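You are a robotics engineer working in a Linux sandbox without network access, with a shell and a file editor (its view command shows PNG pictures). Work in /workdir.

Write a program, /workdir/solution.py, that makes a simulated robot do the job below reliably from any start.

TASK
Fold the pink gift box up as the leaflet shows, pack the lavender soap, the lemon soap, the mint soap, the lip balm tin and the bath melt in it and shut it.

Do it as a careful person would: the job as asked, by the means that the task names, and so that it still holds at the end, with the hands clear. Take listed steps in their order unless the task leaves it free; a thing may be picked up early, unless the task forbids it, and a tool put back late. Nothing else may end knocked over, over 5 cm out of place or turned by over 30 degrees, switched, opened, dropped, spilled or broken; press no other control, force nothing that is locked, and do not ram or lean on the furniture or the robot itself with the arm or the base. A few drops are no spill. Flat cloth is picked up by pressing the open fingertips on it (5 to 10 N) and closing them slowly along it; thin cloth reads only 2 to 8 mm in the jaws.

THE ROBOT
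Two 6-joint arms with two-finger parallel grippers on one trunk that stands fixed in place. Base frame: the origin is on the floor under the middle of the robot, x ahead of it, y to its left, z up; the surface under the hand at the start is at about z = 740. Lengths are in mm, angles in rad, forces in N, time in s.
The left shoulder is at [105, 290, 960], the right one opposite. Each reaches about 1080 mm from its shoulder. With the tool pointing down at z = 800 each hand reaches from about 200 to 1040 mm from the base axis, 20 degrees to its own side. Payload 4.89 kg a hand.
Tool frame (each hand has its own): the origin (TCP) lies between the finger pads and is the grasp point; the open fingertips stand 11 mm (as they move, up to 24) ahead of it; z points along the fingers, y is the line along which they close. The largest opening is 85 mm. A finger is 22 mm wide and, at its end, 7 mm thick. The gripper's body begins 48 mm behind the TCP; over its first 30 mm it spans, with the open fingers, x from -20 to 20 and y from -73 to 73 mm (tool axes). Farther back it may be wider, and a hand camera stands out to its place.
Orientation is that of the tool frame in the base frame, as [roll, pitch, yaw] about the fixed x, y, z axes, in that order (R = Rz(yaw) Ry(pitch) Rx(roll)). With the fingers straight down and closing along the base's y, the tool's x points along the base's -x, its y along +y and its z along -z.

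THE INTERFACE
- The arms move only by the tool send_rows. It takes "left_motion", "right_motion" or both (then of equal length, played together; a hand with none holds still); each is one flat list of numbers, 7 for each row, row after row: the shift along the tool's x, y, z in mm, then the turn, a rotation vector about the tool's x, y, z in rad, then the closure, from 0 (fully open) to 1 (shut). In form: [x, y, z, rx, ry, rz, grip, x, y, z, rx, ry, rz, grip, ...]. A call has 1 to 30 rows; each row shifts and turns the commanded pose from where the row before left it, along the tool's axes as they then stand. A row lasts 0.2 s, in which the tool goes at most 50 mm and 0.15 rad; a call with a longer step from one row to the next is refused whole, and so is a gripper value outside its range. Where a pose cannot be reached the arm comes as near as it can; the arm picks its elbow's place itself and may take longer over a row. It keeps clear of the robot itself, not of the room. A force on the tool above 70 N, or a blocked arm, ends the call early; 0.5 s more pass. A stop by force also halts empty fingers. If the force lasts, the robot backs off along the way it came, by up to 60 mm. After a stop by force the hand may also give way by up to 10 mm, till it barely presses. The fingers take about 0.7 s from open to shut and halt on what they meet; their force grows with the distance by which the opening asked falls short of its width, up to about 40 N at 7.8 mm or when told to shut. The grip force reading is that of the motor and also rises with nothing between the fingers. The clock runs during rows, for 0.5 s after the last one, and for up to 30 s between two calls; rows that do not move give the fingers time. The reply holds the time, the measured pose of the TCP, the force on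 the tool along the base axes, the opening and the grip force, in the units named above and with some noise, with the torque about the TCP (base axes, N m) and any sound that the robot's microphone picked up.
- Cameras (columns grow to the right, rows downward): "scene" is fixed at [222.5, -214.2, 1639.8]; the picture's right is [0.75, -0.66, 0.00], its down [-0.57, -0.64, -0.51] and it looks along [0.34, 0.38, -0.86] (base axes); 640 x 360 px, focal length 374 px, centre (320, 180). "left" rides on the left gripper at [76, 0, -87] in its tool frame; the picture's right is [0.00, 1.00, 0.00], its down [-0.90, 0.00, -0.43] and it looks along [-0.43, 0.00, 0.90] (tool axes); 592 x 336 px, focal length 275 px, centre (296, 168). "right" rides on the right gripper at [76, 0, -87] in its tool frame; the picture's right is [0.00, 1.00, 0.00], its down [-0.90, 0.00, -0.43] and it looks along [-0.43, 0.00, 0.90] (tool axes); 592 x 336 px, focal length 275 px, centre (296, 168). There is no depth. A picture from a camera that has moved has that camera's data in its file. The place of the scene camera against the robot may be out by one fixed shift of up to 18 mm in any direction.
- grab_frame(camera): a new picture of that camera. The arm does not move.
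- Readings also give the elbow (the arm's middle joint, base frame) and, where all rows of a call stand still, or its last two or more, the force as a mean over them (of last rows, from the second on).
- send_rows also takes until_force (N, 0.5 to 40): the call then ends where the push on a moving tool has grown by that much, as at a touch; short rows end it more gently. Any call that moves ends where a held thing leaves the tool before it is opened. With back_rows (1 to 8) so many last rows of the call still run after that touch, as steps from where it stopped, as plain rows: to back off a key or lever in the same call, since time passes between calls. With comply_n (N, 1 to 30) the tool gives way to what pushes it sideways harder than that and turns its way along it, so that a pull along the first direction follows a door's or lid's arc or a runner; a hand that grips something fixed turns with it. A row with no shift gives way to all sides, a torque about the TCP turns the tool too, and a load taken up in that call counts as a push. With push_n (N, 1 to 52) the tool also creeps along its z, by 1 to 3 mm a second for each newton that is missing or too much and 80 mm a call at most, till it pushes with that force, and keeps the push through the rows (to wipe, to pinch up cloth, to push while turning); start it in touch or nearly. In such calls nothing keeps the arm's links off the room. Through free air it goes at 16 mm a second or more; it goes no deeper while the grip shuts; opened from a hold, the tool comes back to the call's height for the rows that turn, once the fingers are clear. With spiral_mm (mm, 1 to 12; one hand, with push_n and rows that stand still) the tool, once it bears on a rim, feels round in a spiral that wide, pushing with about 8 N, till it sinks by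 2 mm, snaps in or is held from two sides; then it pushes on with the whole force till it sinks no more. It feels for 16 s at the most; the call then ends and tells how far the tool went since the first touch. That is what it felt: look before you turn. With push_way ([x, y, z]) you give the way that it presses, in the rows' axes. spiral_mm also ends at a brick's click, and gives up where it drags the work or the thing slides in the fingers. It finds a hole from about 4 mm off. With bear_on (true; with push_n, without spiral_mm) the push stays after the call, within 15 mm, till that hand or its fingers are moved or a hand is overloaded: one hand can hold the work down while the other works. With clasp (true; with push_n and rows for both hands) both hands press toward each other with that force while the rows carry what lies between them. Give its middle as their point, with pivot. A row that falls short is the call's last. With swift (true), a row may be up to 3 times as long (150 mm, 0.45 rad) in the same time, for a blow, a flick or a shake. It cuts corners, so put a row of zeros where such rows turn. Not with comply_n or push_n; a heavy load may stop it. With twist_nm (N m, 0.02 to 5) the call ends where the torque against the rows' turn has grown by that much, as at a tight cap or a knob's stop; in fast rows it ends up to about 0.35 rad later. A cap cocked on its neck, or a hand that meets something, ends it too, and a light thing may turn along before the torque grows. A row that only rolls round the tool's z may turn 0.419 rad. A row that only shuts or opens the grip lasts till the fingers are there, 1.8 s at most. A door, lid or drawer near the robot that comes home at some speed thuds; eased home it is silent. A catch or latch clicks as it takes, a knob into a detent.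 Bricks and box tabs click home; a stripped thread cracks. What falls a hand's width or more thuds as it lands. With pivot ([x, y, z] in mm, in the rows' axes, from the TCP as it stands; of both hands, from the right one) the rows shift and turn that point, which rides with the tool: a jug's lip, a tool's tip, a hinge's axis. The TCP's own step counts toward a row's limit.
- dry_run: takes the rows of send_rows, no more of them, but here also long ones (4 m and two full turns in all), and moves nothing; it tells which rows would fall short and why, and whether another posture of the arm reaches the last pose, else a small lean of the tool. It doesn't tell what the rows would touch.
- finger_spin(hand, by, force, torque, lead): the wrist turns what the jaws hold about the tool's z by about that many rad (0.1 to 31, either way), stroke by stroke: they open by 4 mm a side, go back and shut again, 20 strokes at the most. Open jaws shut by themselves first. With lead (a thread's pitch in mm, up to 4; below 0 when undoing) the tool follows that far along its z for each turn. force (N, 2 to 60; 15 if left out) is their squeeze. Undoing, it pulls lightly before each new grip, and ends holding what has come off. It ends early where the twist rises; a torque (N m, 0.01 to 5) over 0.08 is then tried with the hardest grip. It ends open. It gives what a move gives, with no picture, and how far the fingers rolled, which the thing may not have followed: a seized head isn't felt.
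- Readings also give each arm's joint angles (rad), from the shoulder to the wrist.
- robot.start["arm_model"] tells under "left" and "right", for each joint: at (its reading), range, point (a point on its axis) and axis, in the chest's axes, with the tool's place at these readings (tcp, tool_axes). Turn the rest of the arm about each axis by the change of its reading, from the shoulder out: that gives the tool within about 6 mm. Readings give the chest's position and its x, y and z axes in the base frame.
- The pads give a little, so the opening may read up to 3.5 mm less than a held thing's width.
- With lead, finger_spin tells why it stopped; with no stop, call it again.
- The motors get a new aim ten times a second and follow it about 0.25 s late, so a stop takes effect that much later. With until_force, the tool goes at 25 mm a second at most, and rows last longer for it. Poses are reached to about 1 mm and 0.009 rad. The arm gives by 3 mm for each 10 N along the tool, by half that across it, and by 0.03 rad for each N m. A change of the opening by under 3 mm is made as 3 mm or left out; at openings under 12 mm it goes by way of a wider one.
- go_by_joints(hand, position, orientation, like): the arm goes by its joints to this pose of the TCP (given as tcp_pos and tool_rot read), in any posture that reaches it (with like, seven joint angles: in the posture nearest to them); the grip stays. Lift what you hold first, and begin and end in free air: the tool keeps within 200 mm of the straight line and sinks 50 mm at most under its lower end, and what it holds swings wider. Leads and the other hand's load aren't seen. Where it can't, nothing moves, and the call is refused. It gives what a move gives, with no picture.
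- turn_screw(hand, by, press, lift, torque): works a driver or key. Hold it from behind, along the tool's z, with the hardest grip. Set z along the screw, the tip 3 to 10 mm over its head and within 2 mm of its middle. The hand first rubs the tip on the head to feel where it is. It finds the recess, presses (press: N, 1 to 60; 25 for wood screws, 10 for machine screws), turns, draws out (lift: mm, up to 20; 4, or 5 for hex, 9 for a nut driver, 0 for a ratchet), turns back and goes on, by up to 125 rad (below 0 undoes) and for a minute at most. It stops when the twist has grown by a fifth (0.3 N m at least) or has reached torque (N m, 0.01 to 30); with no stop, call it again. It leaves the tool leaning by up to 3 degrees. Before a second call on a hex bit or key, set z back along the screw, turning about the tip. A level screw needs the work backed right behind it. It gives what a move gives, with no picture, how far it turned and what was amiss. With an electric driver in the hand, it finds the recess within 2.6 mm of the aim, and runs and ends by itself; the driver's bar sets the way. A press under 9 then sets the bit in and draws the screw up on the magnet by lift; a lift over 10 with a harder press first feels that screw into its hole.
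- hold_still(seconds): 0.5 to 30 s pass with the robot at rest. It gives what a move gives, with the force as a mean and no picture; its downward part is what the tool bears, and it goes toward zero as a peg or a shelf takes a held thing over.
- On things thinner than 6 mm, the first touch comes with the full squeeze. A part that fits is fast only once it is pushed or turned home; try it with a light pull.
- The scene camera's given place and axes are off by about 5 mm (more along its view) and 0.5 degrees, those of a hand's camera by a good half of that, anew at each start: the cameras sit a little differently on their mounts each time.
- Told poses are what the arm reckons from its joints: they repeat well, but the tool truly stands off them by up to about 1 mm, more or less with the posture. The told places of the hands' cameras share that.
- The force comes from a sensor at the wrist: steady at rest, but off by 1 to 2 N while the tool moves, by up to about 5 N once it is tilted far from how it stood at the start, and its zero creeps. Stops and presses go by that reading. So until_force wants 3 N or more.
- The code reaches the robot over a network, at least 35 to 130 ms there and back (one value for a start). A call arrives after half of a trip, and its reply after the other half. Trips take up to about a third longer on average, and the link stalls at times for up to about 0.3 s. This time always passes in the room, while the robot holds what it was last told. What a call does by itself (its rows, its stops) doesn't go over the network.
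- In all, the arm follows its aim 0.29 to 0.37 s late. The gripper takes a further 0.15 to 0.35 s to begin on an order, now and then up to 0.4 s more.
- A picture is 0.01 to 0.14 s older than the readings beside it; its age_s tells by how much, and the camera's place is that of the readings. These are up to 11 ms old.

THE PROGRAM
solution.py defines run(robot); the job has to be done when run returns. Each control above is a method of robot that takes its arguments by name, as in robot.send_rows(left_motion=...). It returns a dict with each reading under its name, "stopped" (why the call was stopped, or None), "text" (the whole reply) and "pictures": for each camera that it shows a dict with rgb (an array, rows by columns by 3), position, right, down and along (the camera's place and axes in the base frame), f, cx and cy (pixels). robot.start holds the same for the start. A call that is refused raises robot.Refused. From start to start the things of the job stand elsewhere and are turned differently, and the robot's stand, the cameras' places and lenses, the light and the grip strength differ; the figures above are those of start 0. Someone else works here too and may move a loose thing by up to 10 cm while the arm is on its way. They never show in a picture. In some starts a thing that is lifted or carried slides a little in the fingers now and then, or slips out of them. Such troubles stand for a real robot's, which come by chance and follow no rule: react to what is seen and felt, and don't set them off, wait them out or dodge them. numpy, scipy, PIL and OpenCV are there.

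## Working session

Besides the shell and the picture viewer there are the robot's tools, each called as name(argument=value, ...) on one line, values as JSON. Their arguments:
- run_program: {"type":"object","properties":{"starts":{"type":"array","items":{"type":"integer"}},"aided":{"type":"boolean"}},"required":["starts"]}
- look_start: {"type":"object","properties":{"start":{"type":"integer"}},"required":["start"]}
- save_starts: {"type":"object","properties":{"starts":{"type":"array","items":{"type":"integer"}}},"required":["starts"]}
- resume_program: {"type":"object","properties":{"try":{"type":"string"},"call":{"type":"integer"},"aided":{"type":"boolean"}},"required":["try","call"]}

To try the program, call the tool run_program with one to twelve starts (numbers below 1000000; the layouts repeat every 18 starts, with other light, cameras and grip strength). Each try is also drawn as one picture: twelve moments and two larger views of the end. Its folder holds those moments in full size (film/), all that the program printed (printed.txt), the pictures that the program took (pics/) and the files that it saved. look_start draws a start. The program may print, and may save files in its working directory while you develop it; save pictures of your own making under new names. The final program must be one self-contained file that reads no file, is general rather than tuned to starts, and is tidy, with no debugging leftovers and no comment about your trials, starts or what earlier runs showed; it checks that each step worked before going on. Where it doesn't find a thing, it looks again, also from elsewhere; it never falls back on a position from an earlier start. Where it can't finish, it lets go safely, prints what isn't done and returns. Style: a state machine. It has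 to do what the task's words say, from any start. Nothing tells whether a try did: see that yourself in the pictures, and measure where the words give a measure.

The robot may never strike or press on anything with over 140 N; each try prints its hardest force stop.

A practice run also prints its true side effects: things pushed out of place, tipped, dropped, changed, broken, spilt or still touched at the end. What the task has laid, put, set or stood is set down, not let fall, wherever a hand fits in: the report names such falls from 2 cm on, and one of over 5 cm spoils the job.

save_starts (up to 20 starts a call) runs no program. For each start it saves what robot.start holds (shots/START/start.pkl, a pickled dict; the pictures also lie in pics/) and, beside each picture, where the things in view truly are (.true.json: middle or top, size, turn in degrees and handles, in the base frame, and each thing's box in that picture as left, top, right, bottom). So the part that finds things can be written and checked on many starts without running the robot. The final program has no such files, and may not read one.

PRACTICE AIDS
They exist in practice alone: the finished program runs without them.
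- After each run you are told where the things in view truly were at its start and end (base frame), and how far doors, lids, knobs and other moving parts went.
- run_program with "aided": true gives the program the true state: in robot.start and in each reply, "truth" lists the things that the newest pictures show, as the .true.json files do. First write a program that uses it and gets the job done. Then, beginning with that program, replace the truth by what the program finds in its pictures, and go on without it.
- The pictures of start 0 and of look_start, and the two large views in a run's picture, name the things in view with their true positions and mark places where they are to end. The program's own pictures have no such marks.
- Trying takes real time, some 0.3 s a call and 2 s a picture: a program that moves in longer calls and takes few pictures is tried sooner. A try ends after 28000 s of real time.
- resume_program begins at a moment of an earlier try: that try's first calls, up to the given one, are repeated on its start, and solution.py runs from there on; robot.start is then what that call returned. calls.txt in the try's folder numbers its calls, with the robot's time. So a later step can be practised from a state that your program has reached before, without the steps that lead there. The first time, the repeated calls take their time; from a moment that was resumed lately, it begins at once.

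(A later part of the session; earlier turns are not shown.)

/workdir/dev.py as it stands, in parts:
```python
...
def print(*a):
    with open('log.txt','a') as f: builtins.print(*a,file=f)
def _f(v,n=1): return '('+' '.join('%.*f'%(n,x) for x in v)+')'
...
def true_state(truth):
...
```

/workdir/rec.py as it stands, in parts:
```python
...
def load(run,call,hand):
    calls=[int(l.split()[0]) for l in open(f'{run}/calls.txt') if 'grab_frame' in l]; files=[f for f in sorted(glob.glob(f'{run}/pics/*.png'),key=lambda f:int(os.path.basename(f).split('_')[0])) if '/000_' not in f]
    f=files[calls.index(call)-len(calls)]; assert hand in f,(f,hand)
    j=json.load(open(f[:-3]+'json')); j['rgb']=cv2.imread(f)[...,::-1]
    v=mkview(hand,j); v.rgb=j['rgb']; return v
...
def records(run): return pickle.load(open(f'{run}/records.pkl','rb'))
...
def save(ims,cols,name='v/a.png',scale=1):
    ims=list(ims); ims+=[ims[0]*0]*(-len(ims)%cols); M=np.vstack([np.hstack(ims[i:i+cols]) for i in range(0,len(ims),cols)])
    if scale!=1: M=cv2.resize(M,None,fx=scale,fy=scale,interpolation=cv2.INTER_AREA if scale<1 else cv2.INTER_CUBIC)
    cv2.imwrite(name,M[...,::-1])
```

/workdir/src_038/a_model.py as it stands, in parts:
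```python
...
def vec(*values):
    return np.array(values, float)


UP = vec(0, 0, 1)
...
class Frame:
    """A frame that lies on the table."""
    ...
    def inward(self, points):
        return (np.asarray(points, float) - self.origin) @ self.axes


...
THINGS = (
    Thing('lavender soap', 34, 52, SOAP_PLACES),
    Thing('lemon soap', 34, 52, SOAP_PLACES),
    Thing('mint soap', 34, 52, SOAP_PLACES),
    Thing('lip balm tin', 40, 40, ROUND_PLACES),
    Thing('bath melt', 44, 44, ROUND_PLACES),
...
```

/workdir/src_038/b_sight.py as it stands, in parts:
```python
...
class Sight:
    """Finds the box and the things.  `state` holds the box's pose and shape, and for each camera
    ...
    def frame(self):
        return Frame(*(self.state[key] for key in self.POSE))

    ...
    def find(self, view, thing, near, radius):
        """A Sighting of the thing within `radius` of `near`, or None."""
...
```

```bash
cd /workdir; sed -n 308,334p runs/038_start54/log.txt | cut -c1-200; echo ------60; awk '/== SHUT/{f=1} f{print}' runs/038_start60/log.txt | cut -c1-200; echo ----55;  awk '/DEV FAIL/{f=1} f{print; n++} n>5{exit}' runs/038_start55/log.txt | cut -c1-200; echo ----58;  awk '/DEV FAIL/{f=1} f{print; n++} n>5{exit}' runs/038_start58/log.txt | cut -c1-200;  echo ----70;  awk '/DEV FAIL/{f=1} f{print; n++} n>5{exit}' runs/038_start70/log.txt | cut -c1-200
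```

```text
#322 671s pick r (279.2 -52.8 44.1) F(-0 0 0) w55/0
#323 674s pick r (279.1 -52.2 7.0) F(1 0 0) w55/0
#324 676s close_at r (279.0 -52.1 7.2) F(1 -0 1) w43/17
#325 679s put r (-34.2 -29.4 75.5) F(0 -0 -1) w43/17
#326 682s set_down r (-34.0 -28.7 6.4) F(-1 -0 0) w43/16
#327 685s set_down r (-34.0 -29.0 76.0) F(1 -0 -2) w49/0
#328 687s views_from r (-0.6 7.7 150.5) F(-0 -0 -2) w85/0
  TRACK #329 ok=1 a=0.90 cpu 0.3 err (-0.4 3.7 0.4) wt=80/87 iw=99/92 rfe=84/90 
== PACK after #329
#330 692s views_from l (-110.6 32.5 220.2) F(-0 -0 -0) w85/0 r (109.8 33.0 219.5) F(0 -0 -1) w85/0
  TRACK #332 ok=1 a=0.76 cpu 0.5 err (-0.0 0.1 0.4) rfe=84/90 
== SHUT after #332
#333 696s bring_lid_over l (-1.9 298.9 71.2) F(-0 -0 -1) w85/0 r (24.1 -67.2 66.5) F(1 1 -1) w0/35
#334 698s bring_lid_over r (24.1 -67.3 57.1) F(1 -0 5) w0/34
#335 701s bring_lid_over l (-0.2 107.4 129.3) F(0 0 -2) w85/0 ld=6 yaw=-69
#336 703s bring_lid_over l (-0.8 44.6 73.8) F(1 1 -0) w85/0 bw=90 ld=44 lbe=90 rbe=90
#337 704s bring_lid_over r (43.9 -112.8 77.5) F(1 1 -2) w0/36
#338 706s bring_lid_over l (0.2 44.5 55.3) F(0 0 1) w85/1 ld=54
#339 707s <genexpr> l (-0.1 42.3 49.5) F(1 0 0) w85/0 ld=60 x=436 y=202
#340 709s <genexpr> l (0.5 43.5 39.7) F(0 0 1) w85/1 ld=75 x=433 y=201
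Setback while shutting the lid: DEV FAIL of the lid.
#341 712s let_go l (0.2 61.6 199.3) F(-0 -0 -1) w85/0 r (62.0 -129.3 200.0) F(1 1 -1) w10/0 bw=50 ld=39 lbe=87 rbe=86
#342 716s views_from l (-109.2 37.4 219.7) F(0 -0 -0) w85/0 r (110.8 37.6 219.9) F(0 0 -0) w85/0
  TRACK #344 ok=0 a=0.40 cpu 0.7 err (0.7 8.9 0.2) ld=-1/39 rfe=84/90 
#345 722s views_from l (-61.4 117.6 329.8) F(-0 -1 -1) w85/0 r (333.9 -56.9 330.5) F(0 0 -0) w85/0
  TRACK #347 ok=0 a=0.21 cpu 0.8 err (1.4 59.2 175.0) bw=93/50 ld=45/39 
#348 726s views_from l (-262.4 97.4 329.2) F(-0 -0 -1) w85/0 r (127.2 -62.8 330.0) F(1 -0 0) w85/0
------60
== SHUT after #378
#379 754s bring_lid_over l (0.6 296.3 74.5) F(-1 0 1) w85/0 r (25.2 -66.9 66.3) F(1 -0 0) w0/25
#380 756s bring_lid_over r (25.2 -66.8 56.8) F(1 -1 7) w0/21
#381 758s bring_lid_over l (1.6 107.1 129.0) F(-1 1 1) w85/0 ld=6
#382 760s bring_lid_over l (0.4 44.2 74.2) F(-3 1 2) w85/0 bw=90 ld=44 lbe=90 rbe=90
#383 762s bring_lid_over r (45.0 -114.1 75.8) F(1 0 0) w0/25
#384 763s bring_lid_over l (0.9 42.7 54.3) F(-2 0 3) w85/0 ld=55
#385 765s guide_flap_in l (0.9 41.2 49.1) F(-2 0 2) w85/1 ld=61 x=479 y=137
#386 769s guide_flap_in r (0.9 -59.1 87.5) F(0 -4 1) w0/21 bw=84 ld=69 f=113 x=480
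#387 774s guide_flap_in l (1.0 35.7 38.7) F(-1 1 8) w86/2 r (0.9 -76.5 56.6) F(0 -0 1) w0/25 bw=87 ld=82 f=93 x=482 y=138
#388 775s guide_flap_in r (0.4 -131.0 95.6) F(0 0 1) w0/25
#389 779s views_from r (70.3 -110.0 129.6) F(0 0 -0) w85/0
#391 781s shut l (1.0 36.2 40.6) F(-3 1 22) w86/1
#392 782s shut l (0.7 36.5 42.0) F(-4 1 34) w86/0
#393 783s shut l (0.9 45.8 83.8) F(-1 -0 0) w85/0
#394 786s views_from l (-109.9 29.1 219.5) F(0 0 0) w85/0 r (112.0 29.2 219.5) F(0 -0 -0) w85/0
  TRACK #396 ok=1 a=0.91 cpu 0.7 err (1.0 -0.7 -0.2) wt=80/88 lbe=84/89 
Setback while shutting the lid: the lid has not stayed shut.
#397 788s let_go l (-109.7 29.2 219.5) F(-0 -0 0) w85/0 r (112.1 29.3 219.6) F(1 -1 -0) w85/0
#398 790s views_from l (-109.0 29.8 220.5) F(-1 -0 0) w85/0 r (110.9 29.2 219.8) F(1 0 -0) w85/0
  TRACK #400 ok=1 a=0.90 cpu 0.7 err (0.9 -0.8 -0.1) wt=80/88 lbe=84/89 
== SHUT after #400
#401 794s bring_lid_over l (4.1 156.9 147.3) F(-1 -1 0) w85/0 r (26.8 -73.9 66.6) F(2 -1 1) w0/21 ld=78 f=89 x=486 y=141
#402 796s bring_lid_over r (26.0 -77.0 55.1) F(1 -0 1) w0/22 x=489 y=143 yaw=-69
#403 799s bring_lid_over l (5.1 97.7 129.3) F(-2 0 1) w85/0
#404 801s bring_lid_over l (3.2 34.0 74.4) F(-2 1 1) w85/0
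#405 802s bring_lid_over r (46.7 -123.3 77.4) F(0 0 0) w0/21 bw=81 ld=60 f=65
#406 804s bring_lid_over l (4.2 35.0 57.7) F(-3 2 9) w84/0 bw=90
#407 805s guide_flap_in l (3.7 34.0 53.0) F(-3 2 10) w84/0 ld=70 x=486 y=141
#408 810s guide_flap_in r (2.4 -68.6 88.5) F(1 -9 3) w0/21 bw=85 ld=76 f=80
#409 814s guide_flap_in l (3.9 33.1 47.4) F(-4 4 28) w86/0 r (2.2 -82.4 57.3) F(0 -0 1) w0/21
#410 816s guide_flap_in r (2.5 -134.8 96.8) F(0 1 0) w0/21 bw=91 f=65 x=484
#411 820s views_from r (71.8 -113.5 130.6) F(0 -0 -0) w85/0 ld=78
#413 821s shut l (4.0 32.2 42.7) F(-3 -3 27) w87/0
#414 823s shut l (4.1 31.7 42.2) F(-3 -4 33) w88/2
#415 824s shut l (3.0 41.9 84.1) F(-1 0 0) w85/0 bw=83 ld=65
#416 826s views_from l (-107.2 25.7 220.4) F(-0 -0 0) w85/0 r (112.3 26.9 220.3) F(0 -0 -0) w85/0 ld=48 rbe=86
  TRACK #418 ok=0 a=0.25 cpu 0.7 err (0.8 6.1 0.4) wt=80/88 ld=99/48 f=90/65 
#419 832s views_from l (-136.7 90.1 329.9) F(-1 -0 -0) w85/0 r (257.8 -78.9 331.1) F(0 0 -0) w85/0 bw=50
  TRACK #421 ok=0 a=0.42 cpu 0.7 err (-538.8 470.9 -112.1) wt=80/88 bw=60/50 ld=15/48 
#422 837s views_from l (-337.0 69.7 329.7) F(-1 -1 0) w85/0 r (51.8 -87.5 330.1) F(1 -0 -1) w85/0
  TRACK #424 ok=0 a=0.18 cpu 0.9 err (23.8 119.1 79.8) wt=80/88 iw=99/92 ld=94/48 f=90/65 rfe=84/90 
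#425 842s views_from l (51.2 103.7 330.0) F(-1 -1 0) w85/0 r (466.7 -96.8 328.6) F(-0 0 -1) w85/0
  TRACK #427 ok=1 a=0.53 cpu 0.8 err (0.0 32.0 -179.5) wt=80/88 bw=95/50 ld=68/48 f=90/65 
#428 850s views_from l (-103.4 -34.9 220.6) F(-0 0 1) w85/0 r (103.2 37.7 221.2) F(1 -0 0) w85/0
  TRACK #430 ok=0 a=0.29 cpu 0.9 err (0.4 32.0 -179.9) wt=80/88 ld=39/48 
Setback while shutting the lid: the box does not look as it should.
#431 853s let_go l (-103.3 -35.0 220.6) F(-0 -0 1) w85/0 r (103.3 37.7 221.2) F(1 -0 0) w85/0
#432 855s views_from l (-103.8 -34.3 219.5) F(-0 -0 0) w85/0 r (104.3 38.3 219.9) F(0 -0 0) w85/0
  TRACK #434 ok=0 a=0.25 cpu 0.7 err (-0.3 33.4 178.6) wt=80/88 ld=43/48 
#435 861s views_from l (-137.5 89.9 329.6) F(-1 -1 0) w85/0 r (258.2 -80.2 330.1) F(0 1 -0) w85/0
  TRACK #437 ok=1 a=0.58 cpu 0.9 err (-533.7 477.0 -109.7) wt=80/88 bw=89/50 ld=65/48 f=70/65 
#438 868s views_from l (-337.0 128.3 219.6) F(-0 -0 1) w85/0 r (-124.3 68.7 219.4) F(1 -0 -0) w85/0
  TRACK #440 ok=0 a=0.00 cpu 0.7 err (-533.7 477.0 -109.7) wt=80/88 bw=60/50 ld=15/48 
Setback while shutting the lid: the box does not look as it should.
#441 870s let_go l (-337.0 128.3 219.6) F(-0 -0 1) w85/0 r (-124.3 68.7 219.5) F(1 -0 -0) w85/0
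#442 872s views_from l (-335.2 129.7 220.5) F(-0 -1 0) w85/0 r (-123.9 70.2 219.6) F(1 -0 0) w85/0
  TRACK #444 ok=0 a=0.00 cpu 0.8 err (-533.7 477.0 -109.7) wt=80/88 bw=60/50 ld=15/48 
#445 877s views_from l (-136.4 90.0 330.7) F(-1 -0 0) w85/0 r (258.9 -79.8 329.8) F(0 0 -1) w85/0
  TRACK #447 ok=1 a=0.48 cpu 0.8 err (0.4 -4.6 -2.3) wt=80/88 bw=72/50 ld=9/48 f=52/65 
#448 884s views_from l (-107.7 30.1 220.8) F(-0 -0 1) w85/0 r (112.1 21.0 220.2) F(1 0 0) w85/0
  TRACK #450 ok=1 a=0.61 cpu 0.8 err (0.7 -1.8 0.1) ld=6/48 f=56/65 rfe=84/90 
== SHUT after #450
#451 889s bring_lid_over l (1.7 202.3 139.8) F(-1 -1 1) w85/0 r (25.9 -67.2 66.2) F(1 -0 1) w0/25
#452 891s bring_lid_over r (25.8 -66.8 57.2) F(1 -1 7) w0/21
#453 893s bring_lid_over l (1.3 105.7 130.4) F(-2 0 0) w85/0
#454 895s bring_lid_over l (1.6 50.9 94.2) F(-3 20 49) w87/2 bw=66 ld=61 lw=102 rw=106 y=140
#455 897s bring_lid_over r (46.3 -81.5 76.1) F(0 0 0) w0/26 lbe=96 rw=102 rbe=93 x=454 y=129
#456 898s bring_lid_over l (1.5 75.7 63.8) F(-3 8 23) w86/0 bw=69 lbe=99 rbe=96
#457 900s guide_flap_in l (1.8 72.4 62.2) F(-3 11 33) w87/3 lbe=104 rbe=101
#458 904s guide_flap_in r (1.9 -30.5 83.8) F(0 -7 1) w0/21 bw=74 f=101 lbe=101 rw=98 rbe=89
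#459 909s guide_flap_in l (2.1 65.6 44.6) F(-2 1 20) w87/3 r (2.4 -46.4 53.8) F(-0 -5 0) w0/21 bw=84 ld=72 f=129 lbe=89
#460 910s guide_flap_in r (2.1 -99.5 95.8) F(0 0 -0) w0/25 ld=78 f=90
#461 914s views_from r (72.5 -77.8 129.9) F(0 0 -0) w85/0 lw=98
#463 916s guide_flap_in l (1.4 66.6 49.9) F(-1 1 1) w85/0 bw=81 ld=62 f=71 yaw=-70
#464 922s guide_flap_in r (1.1 -32.7 86.6) F(0 -3 1) w0/21 f=141 x=458 y=130
#465 927s guide_flap_in l (0.8 52.6 40.3) F(-2 2 10) w86/1 r (1.6 -57.6 54.6) F(0 -3 1) w0/21 bw=86 ld=78 f=126 x=465 y=133
#466 928s guide_flap_in r (1.8 -111.2 95.5) F(-0 -0 0) w0/24 f=94
#467 932s views_from r (71.3 -90.7 129.5) F(0 -0 -0) w85/0
#469 934s guide_flap_in l (1.4 54.1 49.6) F(-2 0 1) w85/0 bw=83 ld=65 f=78
#470 940s guide_flap_in r (0.6 -57.0 85.8) F(1 -3 1) w0/21 ld=70 f=121 x=480 y=139
#471 945s guide_flap_in l (1.4 35.5 37.0) F(-1 1 4) w86/0 r (0.9 -73.2 55.4) F(-0 -2 0) w0/21 bw=87 ld=84 f=100
#472 946s guide_flap_in r (1.2 -127.4 95.2) F(0 -0 0) w0/25 f=92
#473 950s views_from r (71.0 -107.1 129.1) F(-0 -0 -0) w85/0
#475 953s shut l (1.1 35.2 31.7) F(-1 -0 2) w85/0 ld=89
#476 954s shut l (1.6 35.3 29.1) F(-2 -1 1) w85/0 ld=92 f=88
#477 955s shut l (0.9 45.5 83.8) F(-2 -0 -0) w85/0
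#478 958s views_from l (-109.1 29.6 220.1) F(-0 -0 0) w85/0 r (110.7 33.3 219.2) F(-0 -1 0) w85/0
  TRACK #480 ok=1 a=0.90 cpu 0.5 err (-0.0 -0.5 -0.0) wt=80/88 lbe=84/90 
The box is folded, packed and shut.
----55
Setback while shutting the lid: DEV FAIL of the lid.
#325 682s let_go l (2.0 66.6 200.1) F(-1 1 1) w85/0 r (65.1 -132.8 200.0) F(-1 -1 2) w10/0 bw=55 ld=32 lbe=87 rbe=87
#326 687s views_from l (-106.5 34.2 219.9) F(0 0 1) w85/0 r (112.4 31.1 219.7) F(0 -0 -0) w85/0 y=126
  TRACK #328 ok=1 a=0.73 cpu 0.8 err (0.9 3.2 1.2) ld=19/30 f=54/65 
== SHUT after #328
#329 691s bring_lid_over l (-4.1 251.5 116.3) F(-0 1 1) w85/0 r (25.7 -62.8 66.6) F(-0 -2 2) w0/27
----58
Setback while shutting the lid: DEV FAIL of the lid.
#429 858s let_go l (-1.2 67.9 199.8) F(-0 -1 2) w85/0 r (64.2 -133.0 200.3) F(-2 1 0) w10/0 bw=55 ld=32 rbe=87
#430 862s views_from l (-108.7 30.9 219.1) F(-0 -1 0) w85/0 r (110.7 31.8 219.9) F(-0 -1 0) w85/0 lbe=87
  TRACK #432 ok=1 a=0.70 cpu 0.8 err (0.3 3.3 0.5) ld=18/30 f=48/64 
== SHUT after #432
#433 867s bring_lid_over l (-2.0 247.1 119.7) F(0 -1 1) w85/0 r (25.6 -62.6 65.9) F(-1 2 1) w0/14
----70
Setback while shutting the lid: DEV FAIL of the lid.
#352 753s let_go l (-0.3 68.6 199.8) F(-1 -0 1) w85/0 r (63.1 -132.0 200.1) F(-1 0 -0) w10/0 bw=54 ld=32 lbe=87 rbe=87 y=231
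#353 758s views_from l (-109.5 31.8 219.5) F(0 -0 0) w85/0 r (111.4 32.4 220.0) F(-0 -1 -1) w85/0 y=232
  TRACK #355 ok=1 a=0.66 cpu 0.6 err (0.3 4.6 1.0) ld=15/30 f=52/65 
== SHUT after #355
#356 762s bring_lid_over l (-4.6 241.9 123.6) F(0 0 0) w85/0 r (25.5 -61.0 67.1) F(-0 0 -0) w0/21
```

```bash
cd /workdir; cat t12.py; cat rec.py; sed -n 335,362p runs/038_start60/log.txt | cut -c1-180; ls runs/038_start60 | head -40; ls runs/038_start60/pics | tail -50 | tr '\n' ' '
```

```text
from rec import *
ims=[]
for a in sys.argv[1:]:
    run,c,n=a.split(','); run=glob.glob('runs/'+run.replace('/','_start'))[0]; c=int(c)
    r=[r for r in records(run) if r['kind']=='find' and r['calls'][0][0]==c][0]
    v=load(run,c,'right'); S=Sight(); S.state.update(r['before']); th=[t for t in THINGS if t.name.startswith(n)][0]
    f=S.find(v,th,vec(*r['near'][:2]),max(75,r['radius'])); im=v.rgb.copy()
    if f: cv2.circle(im,tuple(int(x) for x in S.project(v,vec(*f.middle,22))),5,(255,0,0),2)
    cv2.putText(im,a,(3,14),0,.5,(255,255,0),1); ims.append(im)
save(ims,3,scale=.75)
import json,pickle,time,sys,glob,os
for f in 'a_model b_sight c_move d_job'.split(): exec(compile(open(f'src/{f}.py').read(),f'src/{f}.py','exec'))
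_d=open('dev.py').read(); exec(_d[_d.index('def _f('):_d.index('class Proxy')])
def mkview(hand,j,w=85):
    C=np.array([j['right'],j['down'],j['along']]); Ct=np.array([[0,1,0],[-.902,0,-.431],[-.431,0,.902]]); axes=C.T@Ct; position=np.array(j['position'])-TABLE_Z*UP-axes@(76,0,-87)
    finger=np.array([(x,w/2+y,z) for x in(-13,13) for y,z in((-2,13),(10,13),(-2,-30),(22,-30))])
    return View(hand,j,[position+(finger*(1,s,1))@axes.T for s in(-1,1)])
def load(run,call,hand):
    calls=[int(l.split()[0]) for l in open(f'{run}/calls.txt') if 'grab_frame' in l]; files=[f for f in sorted(glob.glob(f'{run}/pics/*.png'),key=lambda f:int(os.path.basename(f).split('_')[0])) if '/000_' not in f]
    f=files[calls.index(call)-len(calls)]; assert hand in f,(f,hand)
    j=json.load(open(f[:-3]+'json')); j['rgb']=cv2.imread(f)[...,::-1]
    v=mkview(hand,j); v.rgb=j['rgb']; return v
import functools
@functools.cache
def records(run): return pickle.load(open(f'{run}/records.pkl','rb'))
def overlay(S,v,state=None):
    st=state or S.state; m=(S.draw(v,st,fold_up(st))>.5).astype(np.uint8); im=v.rgb.copy()
    im[(m>0)&(cv2.erode(m,np.ones((3,3)))==0)]=(0,255,0); return im
def save(ims,cols,name='v/a.png',scale=1):
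    ims=list(ims); ims+=[ims[0]*0]*(-len(ims)%cols); M=np.vstack([np.hstack(ims[i:i+cols]) for i in range(0,len(ims),cols)])
    if scale!=1: M=cv2.resize(M,None,fx=scale,fy=scale,interpolation=cv2.INTER_AREA if scale<1 else cv2.INTER_CUBIC)
    cv2.imwrite(name,M[...,::-1])
#350 696s pick r (284.7 -72.5 44.3) F(0 -0 0) w55/0
#351 699s pick r (284.3 -72.7 7.0) F(1 -0 -0) w55/0
#352 701s close_at r (284.5 -72.7 7.0) F(0 -0 -0) w43/18
#353 703s put r (165.3 -61.8 44.0) F(1 -0 0) w55/0
Setback while packing the things: DEV DROP of bath melt.
#354 706s let_go l (-453.8 105.6 249.8) F(-0 -1 0) w85/0 r (165.6 -62.5 200.2) F(0 -0 -1) w65/0
#355 711s views_from l (-109.6 28.7 220.2) F(-0 -0 0) w85/0 r (109.8 29.1 219.1) F(0 -0 0) w85/0
  TRACK #357 ok=1 a=0.83 cpu 0.4 err (1.0 -1.0 0.2) rfe=84/90 
== PACK after #357
#358 714s park l (-454.4 103.0 248.9) F(-0 -0 0) w85/0
#359 719s views_from r (249.7 -181.4 259.3) F(1 0 -1) w85/0
  FIND #360 bath melt r300 err(-2.3 -2.2 0.0)  
#362 722s views_from r (199.5 -65.4 146.5) F(1 -0 0) w85/0
  FIND #363 bath melt r110 err(-2.1 0.3 0.0)  
#365 724s views_from r (197.6 -64.7 96.3) F(0 -0 0) w85/0
  FIND #366 bath melt r40 err(-2.1 0.9 0.0)  
  GRIP bath melt at (490.9 -69.1) spin 260 w44 lean 0 d0.0 
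#368 728s pick r (197.6 -64.4 44.5) F(1 0 0) w55/0
#369 730s pick r (197.8 -64.2 7.3) F(1 -0 0) w55/0
#370 733s close_at r (197.9 -64.2 7.3) F(1 -0 0) w43/18
#371 737s put r (-32.1 -32.1 74.1) F(0 -0 -0) w43/19
#372 740s set_down r (-31.9 -32.2 10.1) F(0 0 1) w43/18 stopped in row 2 (right hand): the force on the tool changed by as much as was asked; the commanded pose now l
#373 743s set_down r (-31.1 -32.3 74.8) F(0 0 -0) w49/0
#374 746s views_from r (1.9 4.1 150.0) F(0 -0 0) w85/0
  TRACK #375 ok=1 a=0.90 cpu 0.3 err (0.5 -2.3 0.1) wt=80/88 iw=99/92 rfe=84/90 
== PACK after #375
#376 750s views_from l (-109.4 27.4 219.4) F(-1 -1 0) w85/0 r (111.7 28.1 219.6) F(0 -0 -0) w85/0
  TRACK #378 ok=1 a=0.84 cpu 0.3 err (0.9 -1.0 0.2) wt=80/88 
calls.txt
film
film.png
job_000.pkl
job_008.pkl
job_023.pkl
job_048.pkl
job_074.pkl
job_088.pkl
job_126.pkl
job_139.pkl
job_178.pkl
job_183.pkl
job_201.pkl
job_220.pkl
job_240.pkl
job_267.pkl
job_285.pkl
job_303.pkl
job_321.pkl
job_339.pkl
job_357.pkl
job_375.pkl
job_378.pkl
job_400.pkl
job_450.pkl
log.txt
pics
printed.txt
records.pkl
room.npy
solution.py
470_left.json 470_left.png 471_right.json 471_right.png 473_left.json 473_left.png 474_right.json 474_right.png 476_left.json 476_left.png 477_right.json 477_right.png 479_left.json 479_left.png 480_right.json 480_right.png 483_left.json 483_left.png 484_right.json 484_right.png 486_left.json 486_left.png 487_right.json 487_right.png 489_left.json 489_left.png 490_right.json 490_right.png 493_left.json 493_left.png 494_right.json 494_right.png 497_left.json 497_left.png 498_right.json 498_right.png 500_left.json 500_left.png 501_right.json 501_right.png 513_right.json 513_right.png 520_right.json 520_right.png 526_right.json 526_right.png 531_left.json 531_left.png 532_right.json 532_right.png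 
```

```bash
cd /workdir; cat > t18.py <<'E'
from rec import *
ims=[]
for a in sys.argv[1:]:
    run,c,h=a.split(','); run=glob.glob('runs/'+run.replace('/','_start'))[0]
    v=load(run,int(c),{'l':'left','r':'right'}[h]); im=v.rgb.copy(); cv2.putText(im,a,(3,14),0,.5,(255,255,0),1); ims.append(im)
save(ims,2)
E
python3 t18.py 038/60,375,r 038/60,390,r 038/60,395,l 038/60,396,r; python3 - <<'E'
exec(open('/workdir/rec.py').read())
for r in records('runs/038_start60'):
    if r['calls'][-1][0] in (375,378,396):
        S,T=true_state(r['truth']); fr=Frame(S['x'],S['y'],S['yaw'])
        if r['kind']=='track':
          print(r['calls'],{k:round(v,1) for k,v in S.items()})
          for t in THINGS:
            if t.name in T: print('   ',t.name,_f(fr.inward(vec(*T[t.name]['centre'])-740*UP)),T[t.name].get('tilt'),round(T[t.name]['yaw']-S['yaw']))
E
```

```text
[(375, 'right')] {'front wall': 89.4, 'wall top': 87.7, 'inner wall': 91.5, 'left side': 90.6, 'left front ear': 89.6, 'left back ear': 86.8, 'right side': 89.2, 'right front ear': 89.6, 'right back ear': 85.0, 'tipped': 0.0, 'x': np.float64(481.9), 'y': np.float64(138.2), 'yaw': -69.4}
    lavender soap (1.3 37.0 12.0) 0 90
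    lemon soap (55.7 19.8 12.0) 0 0
    mint soap (-46.5 20.7 12.0) 0 0
    lip balm tin (33.5 -33.8 12.0) 0 90
    bath melt (-31.0 -32.0 12.0) 0 -55
[(377, 'left'), (378, 'right')] {'wall top': 87.7, 'lid': 0.2, 'flap': 64.3, 'left side': 90.6, 'left wing': 98.4, 'left back ear': 86.8, 'right side': 89.2, 'right wing': 98.3, 'right back ear': 85.0, 'tipped': 0.0, 'x': np.float64(482.0), 'y': np.float64(138.3), 'yaw': -69.5}
    lavender soap (1.3 36.9 12.0) 0 90
    lemon soap (55.8 19.7 12.0) 0 0
    mint soap (-46.4 20.6 12.0) 0 0
    lip balm tin (33.6 -33.9 12.0) 0 90
    bath melt (-30.9 -32.2 12.0) 0 -55
[(395, 'left'), (396, 'right')] {'wall top': 87.6, 'lid': 81.2, 'flap': 92.0, 'left side': 90.6, 'left wing': 98.1, 'left back ear': 89.4, 'right side': 89.2, 'right wing': 99.0, 'right back ear': 89.3, 'tipped': 0.0, 'x': np.float64(481.7), 'y': np.float64(137.7), 'yaw': -69.2}
    lavender soap (1.0 37.4 12.0) 0 90
    lemon soap (54.1 19.4 12.0) 0 -1
    mint soap (-45.9 21.0 12.0) 0 0
    lip balm tin (33.5 -34.8 12.0) 0 90
    bath melt (-31.9 -32.4 12.0) 0 -55
```

View /workdir/v/a.png

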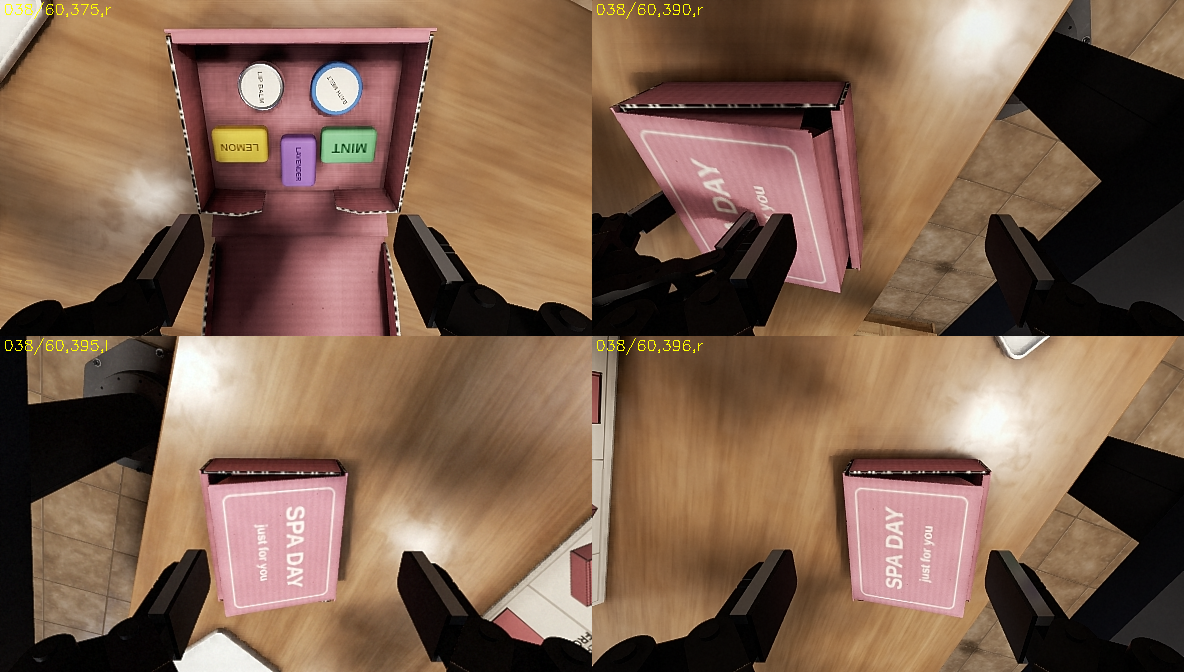

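```bash
cd /workdir; sed -n 252,322p runs/038_start60/log.txt | cut -c1-200; cat > t19.py <<'E'
exec(open('/workdir/rec.py').read())
rows=[]
for run in sorted(glob.glob('runs/03[1-9]_start*')):
    try: R=records(run)
    except Exception: continue
    last=None
    for r in R:
        S,T=true_state(r['truth'])
        if S and r['kind']=='track' and all(t.name in T for t in THINGS):
            fr=Frame(S['x'],S['y'],S['yaw']); P={t.name:fr.inward(vec(*T[t.name]['centre'])-740*UP) for t in THINGS}
            if all(abs(p[0])<90 and abs(p[1])<75 for p in P.values()): last=(P,{t.name:(T[t.name]['yaw']-S['yaw']+90)%180-90 for t in THINGS}); break
    if last:
        P,Y=last; so=sorted([n for n in P if 'soap' in n],key=lambda n:P[n][0])
        print(run[5:],' | '.join('%s %.0f'%(_f(P[n],0),Y[n]) for n in so),'||',*[_f(P[n],0) for n in P if 'soap' not in n])
E
python3 t19.py
```

```text
#262 548s close_at r (399.3 -144.8 7.3) F(0 -0 0) w34/20
#263 550s put r (252.5 -93.6 43.4) F(1 -1 0) w45/0
Setback while packing the things: DEV DROP of lemon soap.
#264 553s let_go l (-453.9 105.7 250.4) F(-0 -0 0) w85/0 r (253.1 -93.7 200.2) F(1 0 -0) w55/0
#265 557s views_from l (-110.0 27.2 219.3) F(-1 -0 0) w85/0 r (109.8 27.8 220.1) F(1 -1 -0) w85/0
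  TRACK #267 ok=1 a=0.82 cpu 0.6 err (0.8 -1.1 0.2) wt=80/88 
== PACK after #267
#268 560s park l (-454.2 103.1 249.7) F(0 -1 -0) w85/0
#269 565s views_from r (249.7 -182.0 260.8) F(0 0 -1) w85/0
  FIND #270 lemon soap r300 err(5.2 -3.2 0.0)  TILT 0 z31
#272 570s views_from r (343.0 -120.5 147.0) F(0 -0 0) w85/0
  FIND #273 lemon soap r110 err(-3.9 3.6 0.0)  TILT 0 z31
#275 572s views_from r (332.8 -126.8 97.2) F(0 0 0) w85/0
  FIND #276 lemon soap r40 err(-4.8 4.8 1.0)  TILT 0 z31
  GRIP lemon soap at (480.2 -217.2) spin 309 w34 lean 0 d0.1 
#278 574s pick r (331.4 -127.5 43.6) F(0 -0 0) w45/0
#279 576s pick r (331.4 -127.6 7.0) F(0 -0 0) w45/0
#280 578s close_at r (331.4 -127.6 7.1) F(1 -1 0) w34/17
#281 582s put r (47.9 19.2 75.0) F(1 -0 -0) w34/18
#282 585s set_down r (48.1 19.5 5.0) F(0 -0 -0) w34/18
#283 588s set_down r (48.3 19.4 75.2) F(0 -0 -0) w40/0
#284 593s views_from r (0.3 3.4 150.5) F(0 -0 -0) w85/0
  TRACK #285 ok=1 a=0.90 cpu 0.3 err (0.1 -2.0 0.0) wt=80/88 iw=99/92 rfe=84/90 
== PACK after #285
#286 594s park l (-454.1 104.6 249.6) F(-1 -0 -0) w85/0
#287 597s views_from r (249.9 -182.1 260.3) F(1 0 -1) w85/0
  FIND #288 mint soap r300 err(-1.2 -0.6 0.0)  
#290 603s views_from r (295.0 -147.2 147.3) F(0 0 -0) w85/0
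  FIND #291 mint soap r110 err(-1.0 -1.0 0.0)  
#293 605s views_from r (294.7 -147.1 97.2) F(0 -1 0) w85/0
  FIND #294 mint soap r40 err(-0.9 -1.0 0.0)  
  GRIP mint soap at (449.1 -190.0) spin 330 w34 lean 0 d0.0 
#296 607s pick r (295.0 -146.7 44.3) F(0 -0 0) w45/0
#297 609s pick r (295.2 -146.9 7.0) F(0 -0 0) w45/0
#298 611s close_at r (295.2 -147.0 7.0) F(0 -0 0) w34/18
#299 613s put r (176.9 -70.8 44.2) F(1 -0 -0) w29/0 stopped in row 6 (right hand): the held thing left the tool; the commanded pose is now the measured one
Setback while packing the things: stopped in row 6 (right hand): the held thing left the tool.
#300 616s let_go l (-453.8 106.3 249.7) F(-0 -0 0) w85/0 r (176.8 -71.4 200.3) F(-0 -0 -1) w39/0
#301 619s views_from l (-110.3 26.9 220.1) F(-1 -0 0) w85/0 r (110.0 28.1 220.2) F(0 -0 -0) w85/0
  TRACK #303 ok=1 a=0.83 cpu 0.5 err (1.3 -1.3 0.2) wt=80/88 
== PACK after #303
#304 623s park l (-454.5 102.4 249.7) F(-1 -0 0) w85/0
#305 628s views_from r (249.8 -181.7 259.9) F(1 0 -0) w85/0
  FIND #306 mint soap r300 err(0.8 -0.4 -2.0)  TILT 12 z19
#308 633s views_from r (237.8 -107.9 146.6) F(0 -0 -0) w85/0
  FIND #309 mint soap r110 err(-2.3 0.8 1.0)  TILT 12 z19
#311 635s views_from r (235.3 -110.8 97.2) F(-0 0 -0) w85/0
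  FIND #312 mint soap r40 err(-2.6 1.0 -1.0)  TILT 12 z19
  GRIP mint soap at (461.4 -121.0) spin 313 w34 lean 0 d0.5 
#314 637s pick r (234.8 -110.8 43.8) F(0 0 0) w45/0
#315 639s pick r (235.3 -110.5 7.0) F(0 -0 0) w45/0
#316 641s close_at r (235.3 -110.5 7.2) F(-0 -0 0) w34/18
#317 644s put r (-47.5 20.3 74.6) F(1 -0 -0) w34/18
#318 648s set_down r (-46.9 20.3 6.0) F(1 -1 1) w34/18
#319 650s set_down r (-46.7 20.2 75.4) F(-0 0 -0) w40/0
#320 655s views_from r (1.4 4.5 150.5) F(-0 0 -1) w85/0
  TRACK #321 ok=1 a=0.89 cpu 0.3 err (0.2 -2.1 0.1) wt=80/88 iw=99/92 rfe=84/90 
== PACK after #321
#322 657s park l (-454.3 103.7 249.8) F(-1 -0 0) w85/0
#323 660s views_from r (250.3 -181.1 260.5) F(1 -0 -0) w85/0
  FIND #324 lip balm tin r300 err(0.7 -1.1 0.0)  
#326 663s views_from r (357.6 -91.2 147.3) F(0 -0 -0) w85/0
  FIND #327 lip balm tin r110 err(0.2 -0.1 0.0)  
#329 665s views_from r (356.5 -91.7 97.1) F(-0 0 0) w85/0
  FIND #330 lip balm tin r40 err(0.2 -0.6 0.0)  
  GRIP lip balm tin at (522.2 -228.6) spin 150 w40 lean 0 d0.0 
#332 667s pick r (357.1 -92.1 43.6) F(0 -0 0) w51/0
#333 669s pick r (357.2 -91.7 7.4) F(0 -1 -0) w51/0
#334 672s close_at r (357.2 -91.7 7.5) F(1 -0 0) w39/17
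#335 675s put r (32.5 -33.4 75.1) F(0 -0 -1) w39/18
#336 679s set_down r (33.0 -33.4 6.7) F(0 0 2) w39/18
031_start11 (-49 23 12) 0 | (-1 35 12) -90 | (49 22 12) 0 || (32 -26 12) (-34 -24 12)
031_start13 (-48 19 12) -0 | (-1 34 12) -89 | (50 23 12) 1 || (34 -29 12) (-32 -23 12)
031_start14 (-50 22 12) 1 | (-1 36 12) -89 | (49 22 12) 1 || (33 -25 12) (-33 -25 12)
031_start17 (-50 21 12) -0 | (0 37 12) 90 | (48 21 12) -0 || (32 -26 12) (-34 -26 12)
031_start3 (-53 20 12) 1 | (-1 36 12) 90 | (45 22 12) -0 || (30 -28 12) (-36 -24 12)
031_start4 (-49 21 12) 1 | (-1 36 12) 90 | (48 21 12) -0 || (34 -25 12) (-34 -25 12)
031_start7 (-50 22 12) -0 | (0 39 12) 90 | (47 22 12) -0 || (32 -24 12) (-35 -25 12)
031_start8 (-49 21 12) 1 | (-2 36 12) 90 | (50 23 12) 1 || (32 -27 12) (-33 -24 12)
031_start9 (-50 23 12) -0 | (-1 36 12) 90 | (49 21 12) 1 || (32 -25 12) (-33 -25 12)
035_start19 (-48 21 12) -0 | (1 35 12) 90 | (54 21 12) -0 || (32 -26 12) (-35 -25 12)
035_start20 (-49 23 12) 0 | (-0 37 12) 89 | (48 22 12) 0 || (32 -26 12) (-35 -23 12)
035_start21 (-50 21 12) 0 | (1 36 12) -90 | (47 21 12) 0 || (32 -28 12) (-33 -30 12)
035_start25 (-50 23 12) -0 | (-0 33 12) 90 | (49 22 12) 1 || (33 -26 12) (-33 -24 12)
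035_start30 (-45 20 12) 1 | (-0 32 12) -89 | (48 19 12) 1 || (33 -26 12) (-34 -24 12)
035_start34 (-49 20 12) 1 | (1 36 12) -89 | (51 20 12) 1 || (35 -36 30) (34 -22 12)
035_start35 (-50 21 12) 1 | (1 35 12) -90 | (48 20 12) 0 || (35 -26 12) (-33 -25 12)
036_start41 (-47 23 12) -0 | (0 34 12) 90 | (49 23 12) -0 || (34 -32 12) (-33 -30 12)
036_start45 (-49 23 12) -0 | (-1 36 12) -89 | (49 22 12) -0 || (31 -31 12) (-17 -35 12)
036_start46 (-50 20 12) -0 | (1 34 12) 90 | (48 20 12) 1 || (34 -32 12) (-33 -31 12)
036_start49 (-48 22 12) 1 | (-0 39 12) 90 | (48 22 12) 1 || (33 -30 12) (-34 -29 12)
038_start54 (-48 21 12) 0 | (-1 35 12) -90 | (52 21 12) 0 || (32 -33 12) (-34 -29 12)
038_start55 (-47 20 12) 0 | (0 35 12) -90 | (46 19 12) 0 || (32 -32 12) (-32 -34 12)
038_start58 (-47 20 12) 0 | (0 38 12) -90 | (48 22 12) -1 || (32 -31 12) (-32 -32 12)
038_start59 (-49 20 12) -0 | (-2 33 12) 90 | (48 21 12) -0 || (31 -32 12) (-34 -33 12)
038_start60 (-46 21 12) 0 | (1 37 12) -90 | (56 20 12) 0 || (33 -34 12) (-31 -32 12)
038_start63 (-49 23 12) -0 | (-1 35 12) 90 | (47 20 12) -0 || (32 -33 12) (-34 -30 12)
038_start67 (-48 21 12) 0 | (0 34 12) -90 | (45 22 12) 0 || (32 -31 12) (-32 -32 12)
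038_start68 (-47 23 12) 1 | (1 35 12) -89 | (48 22 12) -0 || (33 -32 12) (-34 -33 12)
038_start69 (-43 21 12) -0 | (-0 34 12) -89 | (50 20 12) 1 || (32 -30 12) (-34 -29 12)
038_start70 (-46 21 12) 0 | (1 35 12) -90 | (50 21 12) 0 || (33 -32 12) (-32 -31 12)
038_start84 (-48 21 12) 0 | (3 39 12) -90 | (50 24 12) -1 || (34 -30 12) (-31 -32 12)
```

```bash
cd /workdir; cat > t20.py <<'E'
exec(open('/workdir/rec.py').read())
from multiprocessing import Pool
def job(run):
    out=[]
    try: R=records(run)
    except Exception: return out
    cache={}
    for r in R:
        if r['kind']=='find' and r['radius']<20:
            S,T=true_state(r['truth'])
            if not S or r['thing'] not in T: continue
            c=r['calls'][0]
            if c not in cache: cache={c:load(run,*c)}
            G=Sight(); G.state.update(r['before']); th=[t for t in THINGS if t.name==r['thing']][0]
            f=G.find(cache[c],th,vec(*r['near'][:2]),15)
            tr=Frame(S['x'],S['y'],S['yaw']).inward(vec(*T[th.name]['centre'])-740*UP)
            if f and tr[2]<14: out.append((run,c[0],th.name,*tr[:2],*(G.frame().inward((*f.middle,0))-tr)[:2]))
    return out
with Pool(4) as p: O=sum(p.map(job,sorted(glob.glob('runs/03[58]_start*'))),[])
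pickle.dump(O,open('t20.pkl','wb'))
for name,sel in (('mid',lambda o:'soap' in o[2] and abs(o[3])<20),('right',lambda o:'soap' in o[2] and o[3]>20),('left',lambda o:'soap' in o[2] and o[3]<-20),('tin',lambda o:'tin' in o[2]),('melt',lambda o:'melt' in o[2])):
    E=np.array([o[5:] for o in O if sel(o)]); print(name,len(E),E.mean(0).round(1),E.std(0).round(1),E.min(0).round(1),E.max(0).round(1))
E
nproc; time python3 t20.py; grep -n "FIND.*lip balm" runs/038_start65/log.txt | head -20
```

```text
2
mid 102 [-0.3 -0. ] [0.7 0.6] [-1.5 -1.2] [1.5 1.6]
right 80 [-0.4 -0.1] [0.7 0.5] [-1.6 -1.4] [1.3 0.8]
left 59 [-0.3 -0.4] [0.8 0.7] [-1.8 -1.5] [0.9 2. ]
tin 35 [-0.5 -0.6] [0.8 0.7] [-1.4 -2.5] [1.4 0.4]
melt 19 [-0.3  0.2] [0.8 0.6] [-1.7 -1.1] [1.7 1.3]
281:  FIND #290 lip balm tin r300 err(-0.9 1.1 0.0)  
283:  FIND #293 lip balm tin r110 err(1.5 0.5 0.0)  
285:  FIND #296 lip balm tin r40 err(1.1 0.1 0.0)  
298:  FIND #308 lip balm tin r300 None  TILT 93 z24
300:  FIND #310 lip balm tin r300 None  TILT 93 z24
302:  FIND #312 lip balm tin r300 err(2.3 0.9 0.0)  TILT 93 z24
304:  FIND #315 lip balm tin r110 None  TILT 93 z24
306:  FIND #317 lip balm tin r300 None  TILT 93 z24
308:  FIND #319 lip balm tin r300 err(1.5 -1.0 0.0)  TILT 93 z24
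310:  FIND #322 lip balm tin r110 None  TILT 93 z24
312:  FIND #324 lip balm tin r300 None  TILT 93 z24
354:  FIND #367 lip balm tin r300 None  TILT 93 z24
356:  FIND #369 lip balm tin r300 None  TILT 93 z24
358:  FIND #371 lip balm tin r300 err(24.0 257.5 0.0)  TILT 93 z24
360:  FIND #374 lip balm tin r110 None  TILT 93 z24
362:  FIND #376 lip balm tin r300 None  TILT 93 z24
364:  FIND #378 lip balm tin r300 err(0.2 -1.6 0.0)  TILT 93 z24
366:  FIND #381 lip balm tin r110 None  TILT 93 z24
368:  FIND #383 lip balm tin r300 None  TILT 93 z24
376:  FIND #390 lip balm tin r300 None  TILT 93 z24
real	0m4.940s
user	0m8.228s
sys	0m0.430s
```

```bash
cd /workdir; python3 t18.py 038/65,308,r 038/65,310,r 038/65,312,r 038/65,315,r 038/65,319,r 038/65,322,r; sed -n 286,312p runs/038_start65/log.txt | cut -c1-160; grep -n "lip balm.*TILT [6-9]" runs/03*/log.txt | awk -F: '{print $1}' | uniq -c
```

```text
  GRIP lip balm tin at (407.1 -174.9) spin 180 w40 lean 0 d0.0 
#298 620s pick r (320.9 -183.6 44.1) F(0 -0 0) w51/0
#299 623s pick r (320.8 -184.1 7.5) F(1 -0 0) w51/0
#300 625s close_at r (320.7 -184.2 7.6) F(0 0 1) w39/19
#301 627s put r (243.3 -121.3 44.7) F(0 -0 -0) w51/0
Setback while packing the things: DEV DROP of lip balm tin.
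#302 629s let_go l (-402.6 95.7 249.6) F(-1 0 -1) w85/0 r (243.9 -122.2 199.4) F(0 -0 -0) w61/0
#303 634s views_from l (-109.7 30.1 220.0) F(-0 -0 -1) w85/0 r (109.5 32.2 220.2) F(0 -0 0) w85/0
  TRACK #305 ok=1 a=0.75 cpu 0.5 err (1.6 -0.9 0.5) wt=80/86 
== PACK after #305
#306 638s park l (-403.5 95.5 249.9) F(-0 0 -0) w85/0
#307 642s views_from r (305.1 -183.8 260.1) F(-0 -1 1) w85/0
  FIND #308 lip balm tin r300 None  TILT 93 z24
#309 646s views_from r (362.0 -24.4 259.8) F(0 -1 1) w85/0
  FIND #310 lip balm tin r300 None  TILT 93 z24
#311 649s views_from r (69.8 -100.0 260.5) F(0 -0 1) w85/0
  FIND #312 lip balm tin r300 err(2.3 0.9 0.0)  TILT 93 z24
#314 653s views_from r (269.7 -135.7 147.2) F(-0 -0 0) w85/0
  FIND #315 lip balm tin r110 None  TILT 93 z24
#316 656s views_from r (528.4 -242.6 259.8) F(-0 -1 0) w85/0
  FIND #317 lip balm tin r300 None  TILT 93 z24
#318 660s views_from r (126.5 59.9 260.7) F(0 -1 1) w85/0
  FIND #319 lip balm tin r300 err(1.5 -1.0 0.0)  TILT 93 z24
#321 664s views_from r (270.8 -137.2 147.9) F(-0 0 0) w85/0
  FIND #322 lip balm tin r110 None  TILT 93 z24
#323 668s views_from r (-102.6 -16.4 262.0) F(0 -1 0) w85/0
  FIND #324 lip balm tin r300 None  TILT 93 z24
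     55 runs/035_start34/log.txt
    120 runs/038_start65/log.txt
```

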